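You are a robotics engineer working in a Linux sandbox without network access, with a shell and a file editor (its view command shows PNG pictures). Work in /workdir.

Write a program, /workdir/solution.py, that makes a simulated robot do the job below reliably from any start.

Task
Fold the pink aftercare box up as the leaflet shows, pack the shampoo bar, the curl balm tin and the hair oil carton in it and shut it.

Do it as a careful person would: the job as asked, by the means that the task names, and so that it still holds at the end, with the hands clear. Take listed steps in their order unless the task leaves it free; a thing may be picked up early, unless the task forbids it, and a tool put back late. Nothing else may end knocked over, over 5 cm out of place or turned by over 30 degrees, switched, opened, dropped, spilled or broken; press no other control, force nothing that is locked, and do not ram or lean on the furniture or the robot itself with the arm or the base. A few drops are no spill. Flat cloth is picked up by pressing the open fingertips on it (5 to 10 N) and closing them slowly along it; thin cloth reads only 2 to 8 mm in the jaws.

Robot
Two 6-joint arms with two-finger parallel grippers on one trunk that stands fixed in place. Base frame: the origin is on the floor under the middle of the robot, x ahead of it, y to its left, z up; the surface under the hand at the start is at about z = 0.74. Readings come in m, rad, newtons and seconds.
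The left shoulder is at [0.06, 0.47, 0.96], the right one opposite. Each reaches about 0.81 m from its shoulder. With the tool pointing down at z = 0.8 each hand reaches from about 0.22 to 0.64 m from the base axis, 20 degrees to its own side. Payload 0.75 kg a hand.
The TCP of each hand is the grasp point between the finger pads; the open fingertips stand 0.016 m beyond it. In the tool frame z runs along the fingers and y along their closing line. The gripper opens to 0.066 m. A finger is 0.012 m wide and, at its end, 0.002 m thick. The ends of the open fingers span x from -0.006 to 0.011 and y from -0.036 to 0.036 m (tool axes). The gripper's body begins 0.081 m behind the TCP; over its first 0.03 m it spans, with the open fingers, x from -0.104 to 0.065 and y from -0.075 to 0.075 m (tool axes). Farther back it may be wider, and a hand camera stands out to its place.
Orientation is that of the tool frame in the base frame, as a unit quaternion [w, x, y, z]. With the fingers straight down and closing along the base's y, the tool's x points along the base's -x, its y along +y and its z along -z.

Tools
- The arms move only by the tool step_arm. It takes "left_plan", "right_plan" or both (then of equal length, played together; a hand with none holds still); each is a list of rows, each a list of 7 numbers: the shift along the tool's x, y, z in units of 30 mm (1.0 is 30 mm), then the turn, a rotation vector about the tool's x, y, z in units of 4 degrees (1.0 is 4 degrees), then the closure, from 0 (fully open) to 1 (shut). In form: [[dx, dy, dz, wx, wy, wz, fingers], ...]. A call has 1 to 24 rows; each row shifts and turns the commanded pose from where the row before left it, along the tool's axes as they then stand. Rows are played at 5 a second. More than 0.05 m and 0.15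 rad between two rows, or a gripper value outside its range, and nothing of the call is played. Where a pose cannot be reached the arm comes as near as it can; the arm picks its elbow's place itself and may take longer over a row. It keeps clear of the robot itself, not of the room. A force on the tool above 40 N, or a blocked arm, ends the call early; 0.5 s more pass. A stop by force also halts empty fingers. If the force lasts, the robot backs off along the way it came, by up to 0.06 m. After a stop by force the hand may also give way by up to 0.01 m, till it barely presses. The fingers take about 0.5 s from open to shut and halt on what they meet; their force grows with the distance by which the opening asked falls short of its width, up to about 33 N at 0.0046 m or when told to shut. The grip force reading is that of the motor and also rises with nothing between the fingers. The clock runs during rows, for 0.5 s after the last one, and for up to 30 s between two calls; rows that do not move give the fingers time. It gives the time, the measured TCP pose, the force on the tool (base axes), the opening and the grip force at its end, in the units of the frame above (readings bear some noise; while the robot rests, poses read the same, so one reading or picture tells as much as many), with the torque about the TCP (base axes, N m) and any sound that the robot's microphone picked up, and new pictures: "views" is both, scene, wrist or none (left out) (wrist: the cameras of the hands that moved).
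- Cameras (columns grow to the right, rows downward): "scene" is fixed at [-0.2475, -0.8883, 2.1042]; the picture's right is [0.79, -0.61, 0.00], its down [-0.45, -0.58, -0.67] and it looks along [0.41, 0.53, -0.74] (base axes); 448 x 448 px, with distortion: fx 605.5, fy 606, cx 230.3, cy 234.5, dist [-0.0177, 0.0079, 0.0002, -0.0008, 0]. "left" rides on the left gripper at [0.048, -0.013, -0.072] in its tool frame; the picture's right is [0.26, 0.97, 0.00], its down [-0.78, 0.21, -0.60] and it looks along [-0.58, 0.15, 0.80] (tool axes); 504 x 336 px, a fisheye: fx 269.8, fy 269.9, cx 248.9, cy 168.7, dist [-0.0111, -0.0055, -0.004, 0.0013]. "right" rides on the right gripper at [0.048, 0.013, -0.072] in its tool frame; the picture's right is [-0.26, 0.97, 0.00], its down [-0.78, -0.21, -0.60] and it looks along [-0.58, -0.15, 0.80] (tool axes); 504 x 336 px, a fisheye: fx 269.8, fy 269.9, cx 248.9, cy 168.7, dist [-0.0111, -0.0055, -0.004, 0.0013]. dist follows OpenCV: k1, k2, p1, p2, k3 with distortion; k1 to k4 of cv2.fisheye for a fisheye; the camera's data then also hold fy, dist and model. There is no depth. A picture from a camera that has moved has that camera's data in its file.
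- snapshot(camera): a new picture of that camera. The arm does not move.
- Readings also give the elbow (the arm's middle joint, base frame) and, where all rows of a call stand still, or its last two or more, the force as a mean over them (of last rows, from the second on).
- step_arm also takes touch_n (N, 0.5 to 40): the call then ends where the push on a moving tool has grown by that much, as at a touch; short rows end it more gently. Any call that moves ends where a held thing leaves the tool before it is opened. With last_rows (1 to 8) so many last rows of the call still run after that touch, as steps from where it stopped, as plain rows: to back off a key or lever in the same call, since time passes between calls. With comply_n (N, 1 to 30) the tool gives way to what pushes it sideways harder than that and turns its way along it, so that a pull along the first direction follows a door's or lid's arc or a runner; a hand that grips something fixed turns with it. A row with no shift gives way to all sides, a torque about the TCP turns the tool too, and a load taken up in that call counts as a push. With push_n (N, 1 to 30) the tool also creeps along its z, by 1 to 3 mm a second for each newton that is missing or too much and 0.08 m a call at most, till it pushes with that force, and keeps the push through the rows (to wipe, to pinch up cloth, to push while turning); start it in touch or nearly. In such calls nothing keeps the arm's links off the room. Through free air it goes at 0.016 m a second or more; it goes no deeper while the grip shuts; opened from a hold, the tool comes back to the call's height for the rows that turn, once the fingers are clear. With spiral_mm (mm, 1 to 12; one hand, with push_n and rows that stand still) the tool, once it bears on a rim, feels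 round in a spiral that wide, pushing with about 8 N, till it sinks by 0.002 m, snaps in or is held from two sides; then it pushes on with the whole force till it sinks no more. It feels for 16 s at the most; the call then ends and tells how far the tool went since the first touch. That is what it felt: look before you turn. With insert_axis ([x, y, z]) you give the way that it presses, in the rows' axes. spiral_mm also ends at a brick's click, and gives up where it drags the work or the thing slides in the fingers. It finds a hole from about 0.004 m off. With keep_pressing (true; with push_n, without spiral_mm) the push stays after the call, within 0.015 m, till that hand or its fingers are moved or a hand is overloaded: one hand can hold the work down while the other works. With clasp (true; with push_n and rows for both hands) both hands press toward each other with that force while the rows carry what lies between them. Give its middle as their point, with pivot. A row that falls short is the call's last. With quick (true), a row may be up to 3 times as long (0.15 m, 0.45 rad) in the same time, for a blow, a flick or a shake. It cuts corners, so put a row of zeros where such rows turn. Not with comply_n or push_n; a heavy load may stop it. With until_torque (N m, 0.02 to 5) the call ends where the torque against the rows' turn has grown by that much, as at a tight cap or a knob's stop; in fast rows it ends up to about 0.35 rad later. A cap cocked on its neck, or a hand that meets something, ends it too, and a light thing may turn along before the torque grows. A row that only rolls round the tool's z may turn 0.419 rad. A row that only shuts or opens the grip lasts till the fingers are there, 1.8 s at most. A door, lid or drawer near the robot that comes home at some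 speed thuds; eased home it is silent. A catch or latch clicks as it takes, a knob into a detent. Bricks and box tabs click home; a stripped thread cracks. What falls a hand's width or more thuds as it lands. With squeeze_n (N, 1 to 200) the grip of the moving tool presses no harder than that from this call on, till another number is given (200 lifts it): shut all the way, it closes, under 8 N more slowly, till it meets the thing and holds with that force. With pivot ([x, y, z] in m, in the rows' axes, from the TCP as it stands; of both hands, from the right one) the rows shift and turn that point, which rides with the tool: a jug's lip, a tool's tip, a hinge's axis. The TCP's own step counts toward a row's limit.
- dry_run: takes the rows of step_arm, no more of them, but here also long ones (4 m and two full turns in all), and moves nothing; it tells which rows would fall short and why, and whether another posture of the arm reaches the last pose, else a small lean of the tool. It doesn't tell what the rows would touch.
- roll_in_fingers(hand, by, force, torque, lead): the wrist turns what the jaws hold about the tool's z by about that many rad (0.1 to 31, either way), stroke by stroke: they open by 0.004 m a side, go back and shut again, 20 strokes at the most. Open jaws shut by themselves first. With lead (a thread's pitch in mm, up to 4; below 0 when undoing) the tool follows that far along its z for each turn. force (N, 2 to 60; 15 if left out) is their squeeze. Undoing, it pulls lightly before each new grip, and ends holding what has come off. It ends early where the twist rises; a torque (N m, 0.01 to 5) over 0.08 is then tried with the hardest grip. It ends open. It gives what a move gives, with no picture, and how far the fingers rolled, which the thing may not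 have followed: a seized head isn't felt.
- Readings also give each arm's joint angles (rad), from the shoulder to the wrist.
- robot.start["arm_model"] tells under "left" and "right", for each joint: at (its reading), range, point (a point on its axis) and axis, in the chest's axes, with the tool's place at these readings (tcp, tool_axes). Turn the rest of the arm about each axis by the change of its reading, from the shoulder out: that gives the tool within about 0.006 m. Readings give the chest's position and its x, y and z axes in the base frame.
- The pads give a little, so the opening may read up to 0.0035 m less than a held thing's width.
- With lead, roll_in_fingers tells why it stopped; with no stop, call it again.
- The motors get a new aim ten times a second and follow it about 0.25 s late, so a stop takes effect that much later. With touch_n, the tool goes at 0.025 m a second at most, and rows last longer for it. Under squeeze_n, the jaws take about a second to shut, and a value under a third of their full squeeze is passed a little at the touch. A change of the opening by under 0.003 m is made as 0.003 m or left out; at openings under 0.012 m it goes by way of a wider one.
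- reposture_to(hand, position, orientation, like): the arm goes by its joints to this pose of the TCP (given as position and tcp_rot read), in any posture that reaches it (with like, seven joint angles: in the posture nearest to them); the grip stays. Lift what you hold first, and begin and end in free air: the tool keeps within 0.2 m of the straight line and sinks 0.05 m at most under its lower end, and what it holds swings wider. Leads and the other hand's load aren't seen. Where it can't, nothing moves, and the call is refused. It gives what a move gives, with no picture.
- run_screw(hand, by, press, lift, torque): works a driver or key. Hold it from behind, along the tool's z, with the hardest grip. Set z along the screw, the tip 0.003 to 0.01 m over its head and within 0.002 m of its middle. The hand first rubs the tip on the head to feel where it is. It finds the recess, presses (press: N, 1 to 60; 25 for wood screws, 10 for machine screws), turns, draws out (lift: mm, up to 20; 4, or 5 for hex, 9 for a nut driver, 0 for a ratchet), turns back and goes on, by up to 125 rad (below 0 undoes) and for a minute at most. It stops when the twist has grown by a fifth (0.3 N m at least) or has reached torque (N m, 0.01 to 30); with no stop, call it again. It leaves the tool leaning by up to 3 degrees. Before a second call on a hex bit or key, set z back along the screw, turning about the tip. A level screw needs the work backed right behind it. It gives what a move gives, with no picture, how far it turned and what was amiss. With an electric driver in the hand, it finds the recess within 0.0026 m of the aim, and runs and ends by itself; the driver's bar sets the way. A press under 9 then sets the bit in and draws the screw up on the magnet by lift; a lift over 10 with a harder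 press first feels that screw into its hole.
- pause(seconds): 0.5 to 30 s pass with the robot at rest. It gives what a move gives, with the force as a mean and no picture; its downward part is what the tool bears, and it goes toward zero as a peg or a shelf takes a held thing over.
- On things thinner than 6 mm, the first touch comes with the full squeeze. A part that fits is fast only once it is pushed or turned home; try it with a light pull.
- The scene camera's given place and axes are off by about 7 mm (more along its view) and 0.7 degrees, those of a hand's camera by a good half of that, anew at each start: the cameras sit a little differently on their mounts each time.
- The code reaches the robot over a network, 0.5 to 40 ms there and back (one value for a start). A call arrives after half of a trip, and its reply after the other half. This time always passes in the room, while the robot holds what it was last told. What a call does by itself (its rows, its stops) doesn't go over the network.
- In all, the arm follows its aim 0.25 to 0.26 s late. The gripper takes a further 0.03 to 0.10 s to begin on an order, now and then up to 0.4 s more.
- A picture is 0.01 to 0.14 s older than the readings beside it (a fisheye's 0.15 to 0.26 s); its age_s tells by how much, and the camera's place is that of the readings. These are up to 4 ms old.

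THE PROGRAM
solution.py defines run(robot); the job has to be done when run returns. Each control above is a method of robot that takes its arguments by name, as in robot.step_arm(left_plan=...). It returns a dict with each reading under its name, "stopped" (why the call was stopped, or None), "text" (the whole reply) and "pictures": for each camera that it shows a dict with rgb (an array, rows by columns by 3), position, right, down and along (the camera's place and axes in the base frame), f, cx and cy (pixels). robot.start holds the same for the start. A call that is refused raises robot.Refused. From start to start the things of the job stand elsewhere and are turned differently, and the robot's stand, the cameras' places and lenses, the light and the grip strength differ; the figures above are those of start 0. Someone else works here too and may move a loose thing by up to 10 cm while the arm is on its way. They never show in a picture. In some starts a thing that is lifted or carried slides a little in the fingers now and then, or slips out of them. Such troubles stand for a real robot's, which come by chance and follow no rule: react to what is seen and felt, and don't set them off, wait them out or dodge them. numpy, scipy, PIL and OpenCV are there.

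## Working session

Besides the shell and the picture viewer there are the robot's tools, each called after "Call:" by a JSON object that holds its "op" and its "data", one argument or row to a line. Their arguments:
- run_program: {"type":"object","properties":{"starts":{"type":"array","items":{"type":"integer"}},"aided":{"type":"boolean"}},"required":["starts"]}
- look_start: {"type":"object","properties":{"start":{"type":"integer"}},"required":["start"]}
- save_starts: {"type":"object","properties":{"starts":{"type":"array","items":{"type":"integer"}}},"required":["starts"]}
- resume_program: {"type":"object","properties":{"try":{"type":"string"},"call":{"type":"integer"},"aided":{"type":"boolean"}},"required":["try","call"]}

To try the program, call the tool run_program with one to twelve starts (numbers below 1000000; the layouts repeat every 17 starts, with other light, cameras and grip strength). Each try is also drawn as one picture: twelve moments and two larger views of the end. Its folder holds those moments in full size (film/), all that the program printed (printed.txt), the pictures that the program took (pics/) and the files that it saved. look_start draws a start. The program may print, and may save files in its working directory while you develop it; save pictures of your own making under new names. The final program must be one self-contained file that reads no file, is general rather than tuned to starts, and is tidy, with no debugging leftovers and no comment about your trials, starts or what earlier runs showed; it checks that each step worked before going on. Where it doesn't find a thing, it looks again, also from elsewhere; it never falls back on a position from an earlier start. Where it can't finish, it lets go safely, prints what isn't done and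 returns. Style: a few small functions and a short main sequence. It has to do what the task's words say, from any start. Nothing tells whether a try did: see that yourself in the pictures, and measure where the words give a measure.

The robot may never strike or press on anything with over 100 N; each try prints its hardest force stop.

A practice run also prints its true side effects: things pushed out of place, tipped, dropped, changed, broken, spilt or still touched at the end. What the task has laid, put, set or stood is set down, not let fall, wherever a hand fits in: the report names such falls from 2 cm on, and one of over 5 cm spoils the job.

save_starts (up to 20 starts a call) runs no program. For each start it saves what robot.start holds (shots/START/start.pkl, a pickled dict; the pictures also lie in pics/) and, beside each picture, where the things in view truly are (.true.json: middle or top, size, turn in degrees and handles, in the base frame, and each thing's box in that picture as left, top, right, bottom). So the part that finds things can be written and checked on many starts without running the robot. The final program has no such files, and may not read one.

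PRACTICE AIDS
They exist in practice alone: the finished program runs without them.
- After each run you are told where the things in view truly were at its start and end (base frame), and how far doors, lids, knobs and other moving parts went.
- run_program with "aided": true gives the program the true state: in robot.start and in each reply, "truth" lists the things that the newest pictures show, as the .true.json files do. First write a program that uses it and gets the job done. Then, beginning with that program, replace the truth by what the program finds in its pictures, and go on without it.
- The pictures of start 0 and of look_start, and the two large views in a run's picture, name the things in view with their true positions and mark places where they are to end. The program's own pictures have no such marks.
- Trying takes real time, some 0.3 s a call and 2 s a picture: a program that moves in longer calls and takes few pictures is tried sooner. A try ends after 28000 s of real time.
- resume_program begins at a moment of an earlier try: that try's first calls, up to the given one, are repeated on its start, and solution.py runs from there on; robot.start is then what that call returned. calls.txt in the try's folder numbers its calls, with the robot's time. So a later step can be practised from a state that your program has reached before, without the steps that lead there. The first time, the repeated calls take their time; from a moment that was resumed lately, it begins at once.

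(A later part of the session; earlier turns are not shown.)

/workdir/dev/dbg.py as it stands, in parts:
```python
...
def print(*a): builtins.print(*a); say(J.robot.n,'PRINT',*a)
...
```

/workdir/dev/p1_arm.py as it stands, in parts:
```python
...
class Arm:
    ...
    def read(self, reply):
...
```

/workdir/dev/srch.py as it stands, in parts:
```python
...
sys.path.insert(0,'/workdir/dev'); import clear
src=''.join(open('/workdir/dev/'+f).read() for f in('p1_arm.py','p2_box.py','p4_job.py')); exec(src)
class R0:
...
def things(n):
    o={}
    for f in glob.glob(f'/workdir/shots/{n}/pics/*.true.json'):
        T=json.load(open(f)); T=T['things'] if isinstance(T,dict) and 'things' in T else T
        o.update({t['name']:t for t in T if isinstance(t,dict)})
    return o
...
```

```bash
        try: f(job)
        except Exception as e:
            if not isinstance(e,Mishap): say(traceback.format_exc())
            raise
    return g
UPTO=9
STEPS=[staged(i,f) for i,f in enumerate(STEPS)]
E
cat > mk.sh <<'E'
#!/bin/sh
# usage: mk.sh 'UPTO=2; RESUME=[("060_start7",123)]'
cd /workdir/dev; cat p1_arm.py p2_box.py p3_see.py p4_job.py dbg.py > ../solution.py; printf '%s\n' "$1" >> ../solution.py; python3 -m py_compile ../solution.py
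E
python3 - <<'E'
s=open('fake.py').read()
s=s.replace("os.makedirs('/tmp/fake',exist_ok=True); os.chdir('/tmp/fake')","os.environ['FAKE']='1'; D='/tmp/fake'+sys.argv[1]; os.makedirs(D,exist_ok=True); os.chdir(D)")
s=s.replace("s.n=G['N0']","s.n=0").replace(" and not (G['N0'] and 'now' in t)","")
s=s.replace("T=json.load(open(glob.glob(f'/workdir/shots/{seed}/pics/*scene.true.json')[0])); T=T['things'] if isinstance(T,dict) and 'things' in T else T","T=list({t['name']:t for f in glob.glob(f'/workdir/shots/{seed}/pics/*.true.json') for t in json.load(open(f))['things']}.values())")
s=s.replace("        if box:\n","        s.leaf=[clear.skin([(x,y,z) for x in(-210,210) for y,z in((-96,0),(96,0),(38,265))],8)@G['rz'](t['yaw']).T+[t['centre'][0]*1000,t['centre'][1]*1000,740] for t in s.truth if abs(t.get('size',[0])[0]-.42)<.01]; s.leaf or print('no leaflet')\n        if box:\n",1)
s=s.replace("            x=min(v[:,0].min()","            if s.leaf and max(v[:,0].max() for v in H[h].values())>480:\n                d=clear.near(H[h],{'leaf':s.leaf[0]})\n                if d[0]<s.worst.get(h+' leaf',(25,))[0]: s.worst[h+' leaf']=d\n            x=min(v[:,0].min()",1)
s=s.replace("x=min(v[:,0].min() for k,v in H[h].items() if k!='fore')","x=min(v[v[:,2]<950,0].min(initial=999) for k,v in H[h].items() if k!='fore')")
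s=s.replace("if s.worst: print('call',s.n+1,","if s.worst: print('call',s.n+1,[f.name for f in __import__('traceback').extract_stack() if 'solution' in f.filename][2:-3],")
s=s.replace("s.n+=1; r=dict(stopped=None,text=''","s.n+=1; r=dict(stopped=None,text=''").replace("s.w[h]=(1-row[6])*.066;","s.w[h]=max((1-row[6])*.066,s.held(h));")
s=s.replace("    def true(s,h):","""    def held(s,h):
        for f,_ in __import__('traceback').walk_stack(None):
            if f.f_code.co_name=='put_in': return G['GOODS'][f.f_locals['name']][0][1]/1000
        return 0
    def true(s,h):""",1)
s=s.replace("'quick','pivot'}","'quick','pivot'}")
open('fake.py','w').write(s)
E
./mk.sh; time python3 fake.py 7; head -5 ../runs/058_start7/calls.txt
```

```text
no leaflet
call 157 ['fold_sides', 'fold', 'attempt', '<lambda>', 'raise_side', 'fold', 'rock', 'go'] {'left': (10, 'rail', 'right side')}
call 158 ['fold_sides', 'fold', 'attempt', '<lambda>', 'raise_side', '__exit__', 'upright', 'jaws', 'go'] {'left': (12, 'rail', 'right side')}
call 173 ['fold_sides', 'fold', 'attempt', '<lambda>', 'set_side', 'flatten', 'jaws', 'go'] {'left': (10, 'rail', 'right side')}
call 174 ['fold_sides', 'fold', 'attempt', '<lambda>', 'set_side', 'flatten', 'jaws', 'go'] {'left': (1, 'rail', 'right side')}
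call 175 ['fold_sides', 'fold', 'attempt', '<lambda>', 'set_side', 'flatten', 'jaws', 'go'] {'left': (0, 'rail', 'right side')}
call 176 ['fold_sides', 'fold', 'attempt', '<lambda>', 'set_side', 'flatten', 'jaws', 'go'] {'left': (0, 'rail', 'right side')}
call 177 ['fold_sides', 'fold', 'attempt', '<lambda>', 'set_side', 'flatten'] {'left': (0, 'rail', 'right side')}
call 178 ['fold_sides', 'fold', 'attempt', '<lambda>', 'set_side', '__exit__', 'upright', 'jaws', 'go'] {'left': (0, 'rail', 'right side')}
call 179 ['fold_sides', 'fold', 'attempt', '<lambda>', 'set_side', '__exit__', 'upright', 'go'] {'left': (0, 'rail', 'right side')}
call 230 ['fold_ears', 'fold', 'attempt', '<lambda>', 'pinch_ear', 'go'] {'hands': (28, 'rail', 'rail')}
call 231 ['fold_ears', 'fold', 'attempt', '<lambda>', 'pinch_ear', 'go'] {'hands': (29, 'rail', 'rail')}
call 333 ['fold_front', 'attempt', '<lambda>', 'roll_home', 'go'] {'hands': (33, 'rail', 'rail')}
call 344 ['fold_front', 'attempt', '<lambda>', 'roll_home', 'go'] {'hands': (18, 'rail', 'eye')}
call 370 ['fold_lid', 'fold', 'attempt', '<lambda>', 'raise_back', 'go'] {'hands': (21, 'f-', 'wrist')}
call 382 ['fold_lid', 'fold', 'attempt', '<lambda>', 'pinch_wing', 'turn_pinched', 'go'] {'left': (3, 'rail', 'lid flap')}
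call 383 ['fold_lid', 'fold', 'attempt', '<lambda>', 'pinch_wing', 'turn_pinched', 'go'] {'left': (5, 'rail', 'lid flap')}
call 384 ['fold_lid', 'fold', 'attempt', '<lambda>', 'pinch_wing', 'turn_pinched', 'go'] {'left': (7, 'rail', 'lid flap')}
call 395 ['fold_lid', 'fold', 'attempt', '<lambda>', 'pinch_wing', 'turn_pinched', 'go'] {'left': (5, 'rail', 'lid flap')}
call 396 ['fold_lid', 'fold', 'attempt', '<lambda>', 'pinch_wing', 'turn_pinched', 'go'] {'left': (5, 'rail', 'lid flap')}
call 397 ['fold_lid', 'fold', 'attempt', '<lambda>', 'pinch_wing', 'turn_pinched', 'go'] {'left': (5, 'rail', 'lid flap')}
call 408 ['fold_lid', 'fold', 'attempt', '<lambda>', 'pinch_tuck', 'turn_pinched', 'go'] {'left': (0, 'd405', 'right lid wing')}
call 409 ['fold_lid', 'fold', 'attempt', '<lambda>', 'pinch_tuck', 'turn_pinched', 'go'] {'left': (0, 'eye', 'lid')}
call 410 ['fold_lid', 'fold', 'attempt', '<lambda>', 'pinch_tuck', 'turn_pinched', 'go'] {'left': (0, 'wrist', 'lid flap')}
call 411 ['fold_lid', 'fold', 'attempt', '<lambda>', 'pinch_tuck', 'turn_pinched', 'go'] {'left': (0, 'rail', 'lid flap')}
call 425 ['fold_lid', 'fold', 'attempt', '<lambda>', 'set_wing', 'flatten', 'jaws', 'go'] {'left': (10, 'rail', 'left lid wing')}
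call 426 ['fold_lid', 'fold', 'attempt', '<lambda>', 'set_wing', 'flatten', 'jaws', 'go'] {'left': (4, 'rail', 'left lid wing')}
call 427 ['fold_lid', 'fold', 'attempt', '<lambda>', 'set_wing', 'flatten', 'jaws', 'go'] {'left': (1, 'rail', 'left lid wing')}
call 428 ['fold_lid', 'fold', 'attempt', '<lambda>', 'set_wing', 'flatten'] {'left': (1, 'rail', 'left lid wing')}
call 429 ['fold_lid', 'fold', 'attempt', '<lambda>', 'set_wing', '__exit__', 'upright', 'jaws', 'go'] {'left': (2, 'rail', 'left lid wing')}
call 430 ['fold_lid', 'fold', 'attempt', '<lambda>', 'set_wing', '__exit__', 'upright', 'go'] {'left': (8, 'rail', 'left lid wing')}
call 445 ['fold_lid', 'fold', 'attempt', '<lambda>', 'set_wing', 'flatten', 'jaws', 'go'] {'left': (5, 'rail', 'right lid wing')}
call 446 ['fold_lid', 'fold', 'attempt', '<lambda>', 'set_wing', 'flatten', 'jaws', 'go'] {'left': (1, 'rail', 'right lid wing')}
call 447 ['fold_lid', 'fold', 'attempt', '<lambda>', 'set_wing', 'flatten', 'jaws', 'go'] {'left': (0, 'rail', 'right lid wing')}
call 448 ['fold_lid', 'fold', 'attempt', '<lambda>', 'set_wing', 'flatten'] {'left': (1, 'rail', 'right lid wing')}
call 449 ['fold_lid', 'fold', 'attempt', '<lambda>', 'set_wing', '__exit__', 'upright', 'jaws', 'go'] {'left': (0, 'rail', 'right lid wing')}
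call 450 ['fold_lid', 'fold', 'attempt', '<lambda>', 'set_wing', '__exit__', 'upright', 'go'] {'left': (3, 'rail', 'right lid wing')}
call 466 ['fold_lid', 'fold', 'attempt', '<lambda>', 'raise_back', 'go'] {'hands': (31, 'f-', 'wrist')}
Not done: the right hand does not reach
ok 504 calls 872 s
1 0.7 s reposture_to
2 1.4 s reposture_to
3 2.9 s reposture_to
4 4.1 s step_arm
5 6.0 s reposture_to
real	1m40.357s
user	1m36.293s
sys	0m0.239s
```

```bash
cd /workdir/dev
tail -12 /tmp/fake7/log.txt; python3 - <<'E'
exec(open('/workdir/dev/srch.py').read().replace("'p2_box.py',","'p2_box.py','p3_see.py',"))
for n in (7,14): print({k:(t.get('centre'),t.get('size'),t.get('yaw')) for k,t in things(n).items() if not k.startswith('pink')})
E
sed -i "s/'p2_box.py',/'p2_box.py','p3_see.py',/" srch.py
```

```text
456 LOOK t788 q1.00 (372 75 0)  bw:3 li:0 llw:91 peak 17
  463 l under 0,225,25 e-0,-0,-0 w 66.0 g 0 F0,0,0 (379 65 0 y5 t0)
  466 l raised 0,20,191 e-0,0,-0 w 66.0 g 0 F0,0,0 (379 65 0 y5 t0)
473 LOOK t816 q1.00 (372 75 0)  bw:36 li:0 peak 6
482 LOOK t832 q1.00 (372 75 0)  peak 0
482 STAGE pack t832 real 93
484 GOOD shampoo bar box frame 117 -343 107 true 81 -341 z13 102 tilt 0
486 GOOD shampoo bar box frame 117 -343 107 true 81 -341 z13 102 tilt 0
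  489 r at 118,-343,13 e-0,-0,-0 w 66.0 g 0 F0,0,0 (379 65 0 y5 t0)
  490 r gripped 118,-343,13 e-0,-0,-0 w 48.0 g 0 F0,0,0 (379 65 0 y5 t0)
  495 r put -30,-21,12 e-0,-0,0 w 48.0 g 0 F0,0,2 (379 65 0 y5 t0)
497 PRINT Not done: the right hand does not reach
{'shampoo bar': ([0.49, -0.268, 0.754], [0.062, 0.048, 0.02], 107.0), 'curl balm tin': ([0.414, -0.286, 0.754], [0.05, 0.05, 0.02], 95.0), 'hair oil carton': ([0.343, -0.302, 0.754], [0.088, 0.028, 0.02], 100.0), 'goods tray': ([0.417, -0.285, 0.745], [0.14, 0.235, 0.01], 103.0)}
{'shampoo bar': ([0.423, -0.138, 0.754], [0.062, 0.048, 0.02], 163.0), 'curl balm tin': ([0.395, -0.211, 0.754], [0.05, 0.05, 0.02], 151.0), 'hair oil carton': ([0.369, -0.279, 0.754], [0.088, 0.028, 0.02], 156.0), 'goods tray': ([0.396, -0.208, 0.745], [0.14, 0.235, 0.01], 159.0)}
```

```bash
cd /workdir/dev && wc -l p1_arm.py p2_box.py p3_see.py p4_job.py dbg.py fake.py mk.sh && cat p1_arm.py p2_box.py
```

```text
  277 p1_arm.py
   55 p2_box.py
  306 p3_see.py
  713 p4_job.py
   90 dbg.py
   77 fake.py
    3 mk.sh
 1521 total
"""Folds the pink mailer box, packs the three goods and shuts the lid."""
from contextlib import suppress
from itertools import product

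import cv2
import numpy as np
from scipy.spatial.transform import Rotation

MM = 1e-3
JOINTS = [0, 1, 3, 4, 5, 6]
OPEN = 0.066
ELBOW_MIN = 0.55
TABLE = 0.74
TIP = np.array([3.4, 0.0, 15.65]) * MM
DOWN = np.diag([-1.0, 1.0, -1.0])


def rotv(v):
    return cv2.Rodrigues(np.asarray(v, float))[0]


def logr(R):
    return Rotation.from_matrix(R).as_rotvec()


def rx(deg):
    return rotv([np.radians(deg), 0, 0])


def ry(deg):
    return rotv([0, np.radians(deg), 0])


def rz(deg):
    return rotv([0, 0, np.radians(deg)])


def frame(R, p):
    T = np.eye(4)
    T[:3, :3], T[:3, 3] = R, p
    return T


def motion(numbers):
    return frame(rotv(numbers[3:6]), numbers[:3])


def apply(T, points):
    return np.asarray(points) @ T[:3, :3].T + T[:3, 3]


def blend(A, B, s):
    R = A[:3, :3] @ rotv(s * logr(A[:3, :3].T @ B[:3, :3]))
    return frame(R, (1 - s) * A[:3, 3] + s * B[:3, 3])


def gap(A, B):
    return np.linalg.norm(A[:3, 3] - B[:3, 3]), np.linalg.norm(logr(A[:3, :3].T @ B[:3, :3]))


class Mishap(Exception):
    """A step did not go as planned."""


class OutOfReach(Mishap):
    """An arm was asked for a pose that it cannot take."""


class Arm:
    """One arm: its kinematics, its calibration and what its motors were last told."""

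    STIFFNESS = np.array([62, 290, 220, 40, 85, 12])
    SAG = np.array([0, 23, 20, 45, 45, 0]) * 1e-3
    DRAG = np.array([2, 2, 2, 2, 2, 0]) * 1e-3
    LOAD_DRAG = np.array([0, 12, 11, 30, 30, 0]) * 1e-3

    def __init__(self, robot, name):
        self.robot, self.name = robot, name
        model = robot.start["arm_model"][name]
        chest = np.array(robot.start["chest position"])
        self.at = np.array(model["at"])[JOINTS]
        self.range = np.array(model["range"])[JOINTS]
        self.points = np.array(model["point"])[JOINTS] + chest
        axes = np.array(model["axis"])[JOINTS]
        self.axes = axes / np.linalg.norm(axes, axis=1, keepdims=True)
        self.home = frame(Rotation.from_matrix(np.array(model["tool_axes"]).T).as_matrix(), model["tcp"] + chest)
        reach = self.points[4] - self.points[0]
        self.heading = np.arctan2(reach[1], reach[0])
        self.correct(np.zeros(15))
        self.read(robot.start)
        picture = robot.start["pictures"][name]
        axes = Rotation.from_matrix(np.c_[picture["right"], picture["down"], picture["along"]]).as_matrix()
        self.mount = np.linalg.inv(self.chain(self.q)[0]) @ frame(axes, picture["position"])
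        self.width, self.carrying = min(self.opening, OPEN), False
        self.forget()

    def correct(self, errors):
        """Set the errors of the six joints' readings, of the arm's foot and of the camera's mount."""
        self.errors, self.offset, self.shift = errors, errors[:6], errors[6:9]

    def forget(self):
        self.aim, self.told = self.q.copy(), self.q.copy()
        self.bias, self.way, self.push = np.zeros(6), np.zeros(6), np.zeros(3)

    def chain(self, q):
        T, points, axes = np.eye(4), [], []
        for point, axis, angle in zip(self.points, self.axes, q - self.at):
            points.append(apply(T, point))
            axes.append(T[:3, :3] @ axis)
            R = rotv(axis * angle)
            T = T @ frame(R, point - R @ point)
        return T @ self.home, np.array(points), np.array(axes)

    def tip(self, q=None):
        """True pose of the point midway between the fingertips."""
        T = self.chain((self.q if q is None else q) + self.offset)[0]
        return frame(T[:3, :3], apply(T, TIP) + self.shift)

    def camera(self, q):
        return self.tip(q) @ frame(np.eye(3), -TIP) @ self.mount @ motion(self.errors[9:])

    def solve(self, tip, q):
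        """Joint readings near q that put the fingertips at a true pose, and by how much they miss it."""
        goal = apply(tip, -TIP) - self.shift
        for _ in range(60):
            now, points, axes = self.chain(q + self.offset)
            miss = np.r_[goal - now[:3, 3], 0.2 * logr(tip[:3, :3] @ now[:3, :3].T)]
            if np.abs(miss).max() < 2e-5:
                break
            J = np.r_[np.cross(axes, now[:3, 3] - points).T, 0.2 * axes.T]
            step = J.T @ np.linalg.solve(J @ J.T + 2e-5 * np.eye(6), miss)
            q = q + step * min(1, 0.3 / np.abs(step).max())
            q = np.clip(q, self.range[:, 0] + 0.05, self.range[:, 1] - 0.05)
            q[2] = max(q[2], ELBOW_MIN)
        return q, np.linalg.norm(miss)

    def read(self, reply):
        q = np.array(reply[self.name + "_joint angles"])[JOINTS]
        tcp, points, axes = self.chain(q)
        J = np.cross(axes, tcp[:3, 3] - points).T
        miss = reply[self.name + "_position"] - tcp[:3, 3]
        self.q = q + J.T @ np.linalg.solve(J @ J.T + 0.02 * np.eye(3), miss)
        self.force = np.array(reply[self.name + "_ft_force"])
        self.opening = reply[self.name + "_width"]
        self.reply = reply

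    def lead(self, q, push):
        """Motor aim that holds the joints at q against sag and friction while the fingertips push."""
        tcp, points, axes = self.chain(q)
        masses = ((points[2], 2, 0.5), (points[4], 4, 0.5), (apply(tcp, [0, 0, -0.1]), 6, 1.0))
        load = sum(m * (np.arange(6) < n) * np.cross(axes, points - p)[:, 2] for p, n, m in masses)
        self.way = np.clip(self.way + (q - self.aim) / 3e-3, -1, 1)
        if push[2] < 0:
            self.way[1:3] = 1, 0
        self.aim = q
        effort = np.cross(axes, apply(tcp, TIP) - points) @ push / self.STIFFNESS
        return q + self.way * (self.DRAG + self.LOAD_DRAG * np.abs(load)) - self.SAG * load + self.bias + effort

    def row(self, told, width):
        step = np.linalg.inv(self.chain(self.told)[0]) @ self.chain(told)[0]
        self.told, self.width = told, width
        row = (*step[:3, 3] / 0.03, *np.degrees(logr(step[:3, :3])) / 4, np.clip(1 - width / OPEN, 0, 1))
        return [float(v) for v in row]

    def play(self, orders, **options):
        """Send (motor aim, opening) orders. Card that slides off a fingertip is no reason to stop."""
        while orders:
            rows, done = [], []
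            for i, (told, width) in enumerate(orders):
                length, turn = gap(self.chain(self.told)[0], self.chain(told)[0])
                n = int(max(length / 0.045, turn / 0.135)) + 1
                if len(rows) + n > 24:
                    break
                rows += [self.row(q, width) for q in np.linspace(self.told, told, n + 1)[1:]]
                done += [i] * (n - 1) + [i + 1]
            self.read(self.robot.step_arm(**{self.name + "_plan": rows}, **options))
            stop = self.reply["stopped"]
            if stop and "left the tool" in stop and not self.carrying:
                self.told = self.q.copy()
                orders = orders[max(done[int(stop.split()[3]) - 1] - 1, 0):]
            elif stop:
                self.forget()
                self.width = min(self.opening, OPEN)
                raise Mishap(stop)
            else:
                orders = orders[done[-1]:]

    def route(self, goals, step):
        """Joint angles and jaw openings, row by row, through (tip pose, opening) goals."""
        route, q, width = [], self.aim, self.width
        for goal, new_width in goals:
            start = self.tip(q)
            length, turn = gap(start, goal)
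            n = int(max(length / step, turn / min(5 * step, 0.12))) + 1
            for s in np.arange(1, n + 1) / n:
                q, miss = self.solve(blend(start, goal, s), q)
                route.append((q, width + s * (new_width - width)))
            if miss > 4 * MM:
                raise OutOfReach("the %s hand does not reach" % self.name)
            width = new_width
        return route

    def follow(self, route, push=(0, 0, 0), wait=0, **options):
        before, self.push, orders = self.push, np.array(push, float), []
        for i, (q, width) in enumerate(route):
            s = min(1, (i + 1) / min(3, len(route)))
            orders.append((self.lead(q, before + s * (self.push - before)), width))
        self.play(orders + orders[-1:] * wait, **options)

    def go(self, goals, step=0.02, **options):
        self.follow(self.route(goals, step), **options)

    def grip(self, width, squeeze=200, wait=4):
        self.follow([(self.aim, width)], self.push, wait, squeeze_n=squeeze)

    def trim(self, most=0.012, share=0.8):
        """Take the miss of the last move into account in the next ones."""
        self.bias = np.clip(self.bias + share * (self.aim - self.q), -most, most)

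    def press(self, newtons):
        """Push down where the fingertips stand, correcting by the force that is felt."""
        push = np.array([0.0, 0.0, -newtons])
        for _ in range(3):
            self.follow([(self.aim, self.width)], push, wait=3)
            if abs(self.force[2] - newtons) < 3:
                break
            push[2] = np.clip(push[2] + 0.8 * (self.force[2] - newtons), -newtons - 10, -1)

    def posture(self, tips, spare=0.0):
        """Joint angles, elbow up and wrist unflipped, for a run of tip poses; None where it is out of reach."""
        away = tips[0][:2, 3] - self.points[0][:2]
        waist = self.at[0] + self.axes[0][2] * (np.arctan2(away[1], away[0]) - self.heading)
        for roll in (0.0, 2.0, -2.0):
            q, run = np.array([waist, 0.4, 1.5, 0.0, 1.2, roll]), []
            for tip in tips:
                q, miss = self.solve(tip, q)
                if miss > MM or q[4] < 0.1 or abs(q[5]) > self.range[5, 1] - 0.05 - spare:
                    break
                run.append(q)
            else:
                return np.array(run)
        return None

    def travel(self, tip, width, clear, **options):
        """Go through free air, at least at height clear, to a tip pose."""
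        lifted = [T.copy() for T in (self.tip(self.aim), tip)]
        for T in lifted:
            T[2, 3] = max(T[2, 3], clear)
        run = self.posture([lifted[1], tip])
        if run is None:
            raise OutOfReach("the %s hand does not reach" % self.name)
        if self.tip()[2, 3] < clear - 0.01:
            self.go([(lifted[0], self.width)], 0.035)
        self.swing(run[0])
        self.go([(tip, width)], 0.03, squeeze_n=200, **options)

    def swing(self, q):
        """Go by the joints to a posture; the motors' aim is then known anew."""
        self.forget()
        self.told = self.lead(q, self.push)
        T = self.chain(self.told)[0]
        x, y, z, w = Rotation.from_matrix(T[:3, :3]).as_quat()
        self.read(self.robot.reposture_to(hand=self.name, position=T[:3, 3].tolist(), orientation=[w, x, y, z],
                                          like=np.insert(self.told, 2, 0).tolist()))


def together(*moves):
    """Move both hands at once; each move is an arm and its (tip pose, opening) goals, one to a row."""
    plans = {arm.name + "_plan": [arm.row(arm.lead(q, arm.push), width) for q, width in arm.route(goals, 1)]
             for arm, goals in moves}
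    reply = moves[0][0].robot.step_arm(**plans)
    for arm, _ in moves:
        arm.read(reply)
        if reply["stopped"]:
            arm.forget()
    if reply["stopped"]:
        raise Mishap(reply["stopped"])


CARD = 3.0
HINGES = {  # panel: parent, a point of its crease on the flat blank (mm), the direction in which it runs out
    "right side": ("base", (81.5, 0), 0),
    "left side": ("base", (-81.5, 0), 180),
    "right front ear": ("right side", (81.5, -73.2), -90),
    "right back ear": ("right side", (81.5, 73.2), 90),
    "left front ear": ("left side", (-81.5, -73.2), -90),
    "left back ear": ("left side", (-81.5, 73.2), 90),
    "front wall": ("base", (0, -76.5), -90),
    "wall top": ("front wall", (0, -125.7), -90),
    "inner wall": ("wall top", (0, -132.6), -90),
    "back wall": ("base", (0, 76.5), 90),
    "lid": ("back wall", (0, 125.7), 90),
    "right lid wing": ("lid", (77, 197), 0),
    "left lid wing": ("lid", (-77, 197), 180),
    "lid flap": ("lid", (0, 268.6), 90),
}
OUTLINES = [  # convex pieces of the blank (mm); those that the table leaves out are their mirror images
    ("base", [(81.5, -76.5), (81.5, 76.5)]),
    ("front wall", [(82.7, -125.7), (82.7, -76.5)]),
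    ("wall top", [(79.5, -132.6), (79.5, -125.7)]),
    ("inner wall", [(76, -179.1), (78.7, -132.6)]),
    ("back wall", [(81.8, 76.5), (81.8, 125.7)]),
    ("lid", [(77, 125.7), (77, 268.6)]),
    ("lid flap", [(72.8, 268.6), (61, 309.5)]),
    ("inner wall", [(28, -179.1), (29, -182.2), (60, -182.2), (61, -179.1)]),
    ("right side", [(81.5, -73.2), (130.8, -73.2), (130.8, 73.2), (81.5, 73.2)]),
    ("right front ear", [(84.5, -73.2), (84.5, -133), (118, -133.7), (127.6, -115), (128.8, -73.2)]),
    ("right back ear", [(84.5, 73.2), (128.8, 73.2), (128.9, 110), (119.6, 129), (84.5, 130.2)]),
    ("right lid wing", [(77, 131.1), (91.7, 136.4), (104.7, 151.2), (118.4, 176), (118.4, 246.5), (77, 262.5)]),
]


class Box:
    """Where the blank lies and how far each crease is folded (degrees)."""

    def __init__(self, x, y, yaw):
        self.x, self.y, self.yaw = x, y, yaw
        self.fold = dict.fromkeys(HINGES, 0.0)

    def panel(self, name, fold=None):
        """Takes points of the flat blank (m, z up from its underside) to where this panel has them."""
        if name == "base":
            return frame(rz(self.yaw), [self.x, self.y, TABLE])
        parent, point, heading = HINGES[name]
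        point = np.array([*point, CARD / 2]) * MM
        R = rz(heading) @ ry(-{**self.fold, **(fold or {})}[name]) @ rz(-heading)
        return self.panel(parent, fold) @ frame(R, point - R @ point)

    def crease(self, name, fold=None):
        """Frame on a crease: x runs out along the unfolded panel, y along the crease, z to the inside."""
        parent, point, heading = HINGES[name]
        return self.panel(parent, fold) @ frame(rz(heading), np.array([*point, CARD / 2]) * MM)
```

```bash
cd /workdir/dev && cat p3_see.py
```

```text
FOCAL = 270


def unit(v):
    return v / np.linalg.norm(v, axis=-1, keepdims=True)


def grid(centre, half, step, z=TABLE):
    """Square of points on a level plane, rows along y and columns along x."""
    ticks = np.arange(-half, half + step / 2, step)
    return np.stack([*np.meshgrid(centre[0] + ticks, centre[1] + ticks), np.full((len(ticks),) * 2, z)], -1)


class Shape:
    """Convex plates of one thickness: their bounding planes and points along their edges."""

    def __init__(self, outlines, thickness):
        self.planes = np.tile([0.0, 0, 0, -1], (len(outlines), 2 + max(map(len, outlines)), 1))
        self.planes[:, :2] = (0, 0, -1, 0), (0, 0, 1, -thickness)
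        self.thickness, marks, beside = thickness, [], []
        for i, outline in enumerate(outlines):
            for j, (a, b) in enumerate(zip(outline, np.roll(outline, -1, 0))):
                length, (c, s) = np.linalg.norm(b - a), unit(b - a)
                self.planes[i, 2 + j] = s, -c, 0, c * a[1] - s * a[0]
                marks += [(i, *(a + t * (b - a)), 0, c, s, 0) for t in np.linspace(0, 1, 2 + int(length / 0.004))[1:-1]]
                beside.append((i, 2 + j, [*(a + b) / 2 + np.array([s, -c]) * 3e-4, thickness / 2, 1]))
        self.piece, self.points, self.tangents = np.array(marks)[:, 0].astype(int), *np.split(np.array(marks)[:, 1:], 2, 1)
        self.cut = np.zeros(self.planes.shape[:2], bool)
        for i, j, point in beside:
            self.cut[i, j] = (self.planes @ point).max(1).min() > 0

    def cast(self, poses, rays):
        """The plate that each ray from the camera meets first, and whether it meets a face of it."""
        planes = self.planes @ np.linalg.inv(poses)
        rate = (rays @ planes[..., :3].reshape(-1, 3).T).reshape(len(rays), *planes.shape[:2]) + 1e-12
        t = -planes[..., 3] / rate
        enter = np.where(rate < 0, t, 0)
        depth = enter.max(2)
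        depth[depth >= np.where(rate > 0, t, np.inf).min(2)] = np.inf
        piece, n = depth.argmin(1), np.arange(len(rays))
        met = np.isfinite(depth[n, piece])
        return np.where(met, piece, -1), met & ~self.cut[piece, enter[n, piece].argmax(1)]

    def contour(self, poses, chosen=slice(None)):
        """Edge points at which the camera sees a face end: plate, point on it, ray and outward normal."""
        piece = self.piece[chosen]
        R, origin = poses[piece, :3, :3], poses[piece, :3, 3]
        above = (R[:, :, 2] * origin).sum(1) < 0
        points = self.points[chosen] + np.outer(above, [0, 0, self.thickness])
        rays = unit(np.einsum("nij,nj->ni", R, points) + origin)
        normals = unit(np.cross(rays, np.einsum("nij,nj->ni", R, self.tangents[chosen]))) * np.where(above, 1, -1)[:, None]
        met, face = self.cast(poses, np.r_[rays - normals * 1.5 / FOCAL, rays + normals * 1.5 / FOCAL])
        n = len(piece)
        seen = (met[:n] == piece) & face[:n] & ~face[n:]
        return piece[seen], points[seen], rays[seen], normals[seen]


def blank_pieces():
    for name, corners in OUTLINES:
        right = np.array(corners) * MM
        left = right[::-1] * [-1, 1]
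        yield from [(name, np.r_[right, left])] if len(right) == 2 else [(name, right), (name.replace("right", "left"), left)]


PIECES = [name for name, _ in blank_pieces()]
BLANK = Shape([outline for _, outline in blank_pieces()], CARD * MM)


class View:
    """A wrist camera's picture; pink runs from 0 on the table to 1 on the card, known is 0 where the robot shows."""

    def __init__(self, arm, centre):
        picture = arm.reply["pictures"][arm.name]
        self.arm, self.q, self.opening = arm, arm.q, arm.opening
        self.rgb, self.dist = picture["rgb"].astype(np.float32), picture["dist"]
        self.focal = 1.005 * np.array([picture["f"], picture["fy"]])
        self.middle = np.array([picture["cx"] + 0.4, picture["cy"] + {"left": 1.25, "right": 2.2}[arm.name]])
        colours = self.sample(self.rgb, apply(self.eye(), grid(centre, 0.22, 0.01))).reshape(-1, 3)
        colours = colours[colours[:, 0] > 0]
        red, bright = colours[:, 0], np.percentile(colours[:, 0], 95)
        self.table = np.median(colours[(red > 0.38 * bright) & (red < 0.8 * bright) & (red - colours[:, 1] < 20)], 0)
        tint = np.float32([3, -2, 0])
        self.pink = (self.rgb - self.table) @ tint / np.percentile((colours - self.table) @ tint, 92)
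        dark = (self.rgb.max(2) < 0.62 * self.table.max()).astype(np.uint8)
        dark = cv2.morphologyEx(dark, cv2.MORPH_OPEN, np.ones((7, 7)))
        self.known = 1 - cv2.dilate(dark, np.ones((9, 9)), borderValue=1).astype(np.float32)

    def eye(self):
        """Takes points of the base frame to the camera's."""
        return np.linalg.inv(self.arm.camera(self.q))

    def pixels(self, rays):
        radius = np.hypot(rays[..., 0], rays[..., 1]) + 1e-12
        angle = np.arctan2(radius, rays[..., 2])
        bent = angle * np.polyval([*self.dist[::-1], 1], np.minimum(angle, 1.3) ** 2)
        return rays[..., :2] * (bent / radius)[..., None] * self.focal + self.middle

    def sample(self, image, rays):
        return cv2.remap(image, self.pixels(rays).astype(np.float32), None, cv2.INTER_LINEAR)

    def trace(self, rays, normals, reach):
        """Where the pink ends near each ray, in pixels along its normal, and how sharply."""
        steps = np.arange(-reach - 3, reach + 3.1, 0.5)
        pink = self.sample(self.pink, rays[:, None] + steps[:, None] * normals[:, None] / FOCAL)
        drop = (pink[:, 3:-9] - pink[:, 9:-3]) * (pink[:, 3:-9] > 0.55)
        best = (drop * (1 - 0.3 * (steps[6:-6] / reach) ** 2)).argmax(1)
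        rows, near = np.arange(len(rays))[:, None], best[:, None] + np.arange(1, 12)
        slope = np.maximum(pink[rows, near - 1] - pink[rows, near + 1], 1e-6) ** 2
        return (slope * steps[near]).sum(1) / slope.sum(1), drop[rows[:, 0], best]


def placed(box, fold=None):
    return np.array([box.panel(name, fold) for name in PIECES])


def pair(view, poses, reach):
    """Pair the blank's edge points with edges in a picture; gives the function that tells the misses in pixels."""
    piece, points, rays, normals = BLANK.contour(poses)
    if len(piece):
        offset, drop = view.trace(rays, normals, reach)
        found = rays + offset[:, None] * normals / FOCAL
        good = (drop > 0.15) & (view.sample(view.known, found[:, None])[:, 0] > 0.9)
        piece, points, normals = piece[good], points[good], (normals - offset[:, None] * rays / FOCAL)[good]
    return lambda T: FOCAL * (unit(np.einsum("nij,nj->ni", T[piece, :3, :3], points) + T[piece, :3, 3]) * normals).sum(1)


def adjust(x, prior, spread, misses, scale, rounds=2):
    """Robust least squares: numbers near their prior that make the misses small."""
    for _ in range(rounds):
        f = misses(x)
        J = np.array([(misses(x + step) - f) * 1e3 for step in np.diag(spread) * 1e-3])
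        weighed = J / (scale ** 2 + f ** 2) / 8
        x = x - spread * np.linalg.solve(weighed @ J.T + np.eye(len(x)), weighed @ f + (x - prior) / spread)
    misses(x)
    return x


def locate(views, box, reach, turn):
    """Shift and turn the box till its silhouette covers the pink in the pictures."""
    step, best = 0.005, (-np.inf,)
    points = grid((box.x, box.y), 0.36, step)
    masks = [BLANK.cast(view.eye() @ placed(box), apply(view.eye(), points).reshape(-1, 3))[0] >= 0 for view in views]
    masks = [mask.reshape(points.shape[:2]).astype(np.float32) for mask in masks]
    rims = [mask - cv2.GaussianBlur(mask, (0, 0), 4) for mask in masks]
    for yaw in np.arange(-turn, turn + 1, 4):
        around = apply(frame(rz(yaw), [box.x, box.y, TABLE]), grid((0, 0), 0.36 + reach, step, 0))
        score = sum(cv2.matchTemplate(view.sample((view.pink.clip(0, 1) - 0.5) * view.known, apply(view.eye(), around)),
                                      rim, cv2.TM_CCORR) for view, rim in zip(views, rims))
        row, column = np.unravel_index(score.argmax(), score.shape)
        best = max(best, (score.max(), *around[row + len(points) // 2, column + len(points) // 2, :2], box.yaw + yaw))
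    box.x, box.y, box.yaw = best[1:]


FINGER = np.array([[(-2.48, 0.44, 13), (-14.07, 3.51, -20)], [(8, 0.1, 15.65), (1, 0.1, 15.65)],
                   [(15.6, 17.25, -20), (8.88, 2.94, 13)]]) * MM


def pair_fingers(view, reach):
    """Like pair, for the edges of the camera's own fingers where they stand against the pink."""
    lines = FINGER + [0, view.opening / 2, 0]
    lines = np.r_[lines, lines * [1, -1, 1]]
    points = np.concatenate([np.linspace(a, b, 12)[1:-1] for a, b in lines])

    def seen(points):
        return unit(apply(np.linalg.inv(view.arm.mount @ motion(view.arm.errors[9:])), points))

    rays = seen(points)
    normals = unit(np.cross(*seen(np.repeat(lines, 10, 0).swapaxes(0, 1))))
    offset, drop = view.trace(rays, normals, reach)
    good = drop > 0.6
    normals = (normals - offset[:, None] * rays / FOCAL)[good]
    return lambda: FOCAL * (seen(points[good]) * normals).sum(1)


def pair_roughly(view, box):
    """Find the flat blank in one picture, however far the camera is from where it is read to be."""
    locate([view], box, 0.15, 48)
    poses, x = view.eye() @ placed(box), np.zeros(6)
    for reach in (20, 12, 6, 3):
        misses = pair(view, motion(x) @ poses, reach)
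        x = adjust(x, 0 * x, np.repeat([0.03, 0.08], 3), lambda x: misses(motion(x) @ poses), reach / 5)
    close = np.abs(misses(motion(x) @ poses)) < 1
    return misses if close.sum() > 80 and close.mean() > 0.8 else None


def calibrate(arm, box, pairs, box_spread):
    """Find the arm's errors from pictures of the flat blank, each paired with its edges."""
    spread = np.r_[np.repeat([0.04, 0.005, 0.004, 0.005], [6, 3, 3, 3]), box_spread * np.array([1, 1, 200])]
    prior = np.r_[np.zeros(15), box.x, box.y, box.yaw]

    def misses(x):
        arm.correct(x[:15])
        box.x, box.y, box.yaw = x[15:]
        poses = placed(box)
        return np.concatenate([blank(view.eye() @ poses) for view, blank in pairs] + [finger() for finger in fingers])

    x = np.r_[arm.errors, prior[15:]]
    for reach in (20, 12, 6, 3, 2):
        fingers = [pair_fingers(view, reach) for view, _ in pairs]
        x = adjust(x, prior, spread, misses, reach / 4)
    return np.median(np.abs(misses(x)))


def agreement(views, box, names, fold=None):
    """How far the pictures bear out the edges of some panels: a score, and the most that it could be."""
    poses, chosen, total = placed(box, fold), np.isin(PIECES, names)[BLANK.piece], np.zeros(2)
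    for view in views:
        _, _, rays, normals = BLANK.contour(view.eye() @ poses, chosen)
        if len(rays):
            offset, drop = view.trace(rays, normals, 2)
            known = view.sample(view.known, rays[:, None])[:, 0]
            total += known @ (np.clip(drop / 0.35, 0, 1) * np.exp(-offset ** 2 / 4)), known.sum()
    return total


def scan(views, box, name):
    """Try all angles of one crease."""
    family = [name]
    for child, (parent, _, _) in HINGES.items():
        family += [child] * (parent in family)

    def merit(angle):
        score, most = agreement(views, box, family, {name: angle})
        return score - 0.35 * most - 0.03 * abs(angle - box.fold[name])

    step = 1 if name in ("back wall", "lid") else 2
    box.fold[name] = max(np.arange(-40 if "ear" in name else -4, 130, step), key=merit)


def refine(views, box, names, reaches):
    x = prior = np.array([box.x, box.y, box.yaw] + [box.fold[name] for name in names], float)

    def misses(x):
        box.x, box.y, box.yaw = x[:3]
        box.fold.update(zip(names, x[3:]))
        poses = placed(box)
        return np.concatenate([blank(eye @ poses) for eye, blank in pairs])

    for reach in reaches:
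        pairs = [(view.eye(), pair(view, view.eye() @ placed(box), reach)) for view in views]
        x = adjust(x, prior, np.r_[0.01, 0.01, 3, [3] * len(names)], misses, reach / 4)


def fit_box(views, box, names):
    """Measure the box's place and all its folds; those named may be far from what is expected."""
    locate(views, box, 0.13, 20)
    refine(views, box, [], (10, 5, 3))
    for name in list(names) * min(len(names), 2):
        scan(views, box, name)
    refine(views, box, list(HINGES), (4, 3, 2))
    score, most = agreement(views, box, PIECES)
    return score / max(most, 100)


GOODS = {  # length and width (mm), colour axis (None: bare metal), place in the box (mm) and turn
    "shampoo bar": ((62, 48), (-1, 0.5, 0.5), (-30, -21), 0),
    "curl balm tin": ((50, 50), None, (-22, 35), 0),
    "hair oil carton": ((88, 28), (0.3, 0.3, -0.6), (41, 2), 90),
}
THICK = 0.02
TRAY = TABLE + 0.004


def find_block(view, size, tint, points):
    """Middle and turn of the coloured patch that has the size of a block."""
    colour = view.sample(view.rgb, apply(view.eye(), points)) - view.table
    mask = (colour @ tint > 18) & (colour[..., 1] > colour[..., 0] - 40)
    mask = cv2.morphologyEx(mask.astype(np.uint8), cv2.MORPH_CLOSE, np.ones((3, 3)))
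    for blob in sorted(cv2.findContours(mask, cv2.RETR_EXTERNAL, cv2.CHAIN_APPROX_NONE)[0], key=len, reverse=True):
        rim = points[blob[:, 0, 1], blob[:, 0, 0], :2].astype(np.float32)
        middle, sides, turn = cv2.minAreaRect(rim)
        away = np.array([*middle, TRAY]) - view.arm.camera(view.q)[:3, 3]
        sides = (sides - np.abs(rz(-turn) @ away / away[2])[:2] * THICK) / MM
        if np.abs(np.sort(sides)[::-1] - size).max() < 9:
            return np.array([*middle, turn if sides[0] > sides[1] else turn + 90])
    return None


def find_disc(view, radius, points):
    """Middle of the best circle of edges with a radius in steps of the grid."""
    colour = cv2.GaussianBlur(view.sample(view.rgb, apply(view.eye(), points)), (0, 0), 1)
    gy, gx = np.gradient(colour.mean(2))
    inside = cv2.blur(colour, (radius, radius)) / view.table
    plain = (np.ptp(inside, axis=2) < 0.17 * inside.max(2)) & (inside.min(2) > 0.85)
    edges = (gx + 1j * gy) ** 2 / (gx ** 2 + gy ** 2 + 5)
    y, x = np.mgrid[-radius - 4:radius + 5, -radius - 4:radius + 5]
    ring, bearing = np.exp(-(np.hypot(x, y) - radius) ** 2 / 3), np.arctan2(y, x)
    scores = []
    for middle in np.arange(6) * np.pi / 3:
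        arc = ring * (np.cos(bearing - middle) > 0.8)
        arc = arc / arc.sum() * np.exp(2j * bearing)
        scores.append(cv2.filter2D(edges.real, -1, arc.real) + cv2.filter2D(edges.imag, -1, arc.imag))
    score = np.sort(scores, 0)[:4].mean(0) * plain
    row, column = np.unravel_index(score.argmax(), score.shape)
    log_score(score, row, column)
    return np.array([*points[row, column, :2], 0]) if score.max() > 0.3 else None


def find_good(view, name, centre, half):
    """Place and turn of one of the goods near a point, or None."""
    size, tint = GOODS[name][:2]
    if tint is None:
        return find_disc(view, size[0] // 2, grid(centre, half, MM, TRAY + THICK))
    return find_block(view, size, tint, grid(centre, half, MM, TRAY + THICK / 2))
```

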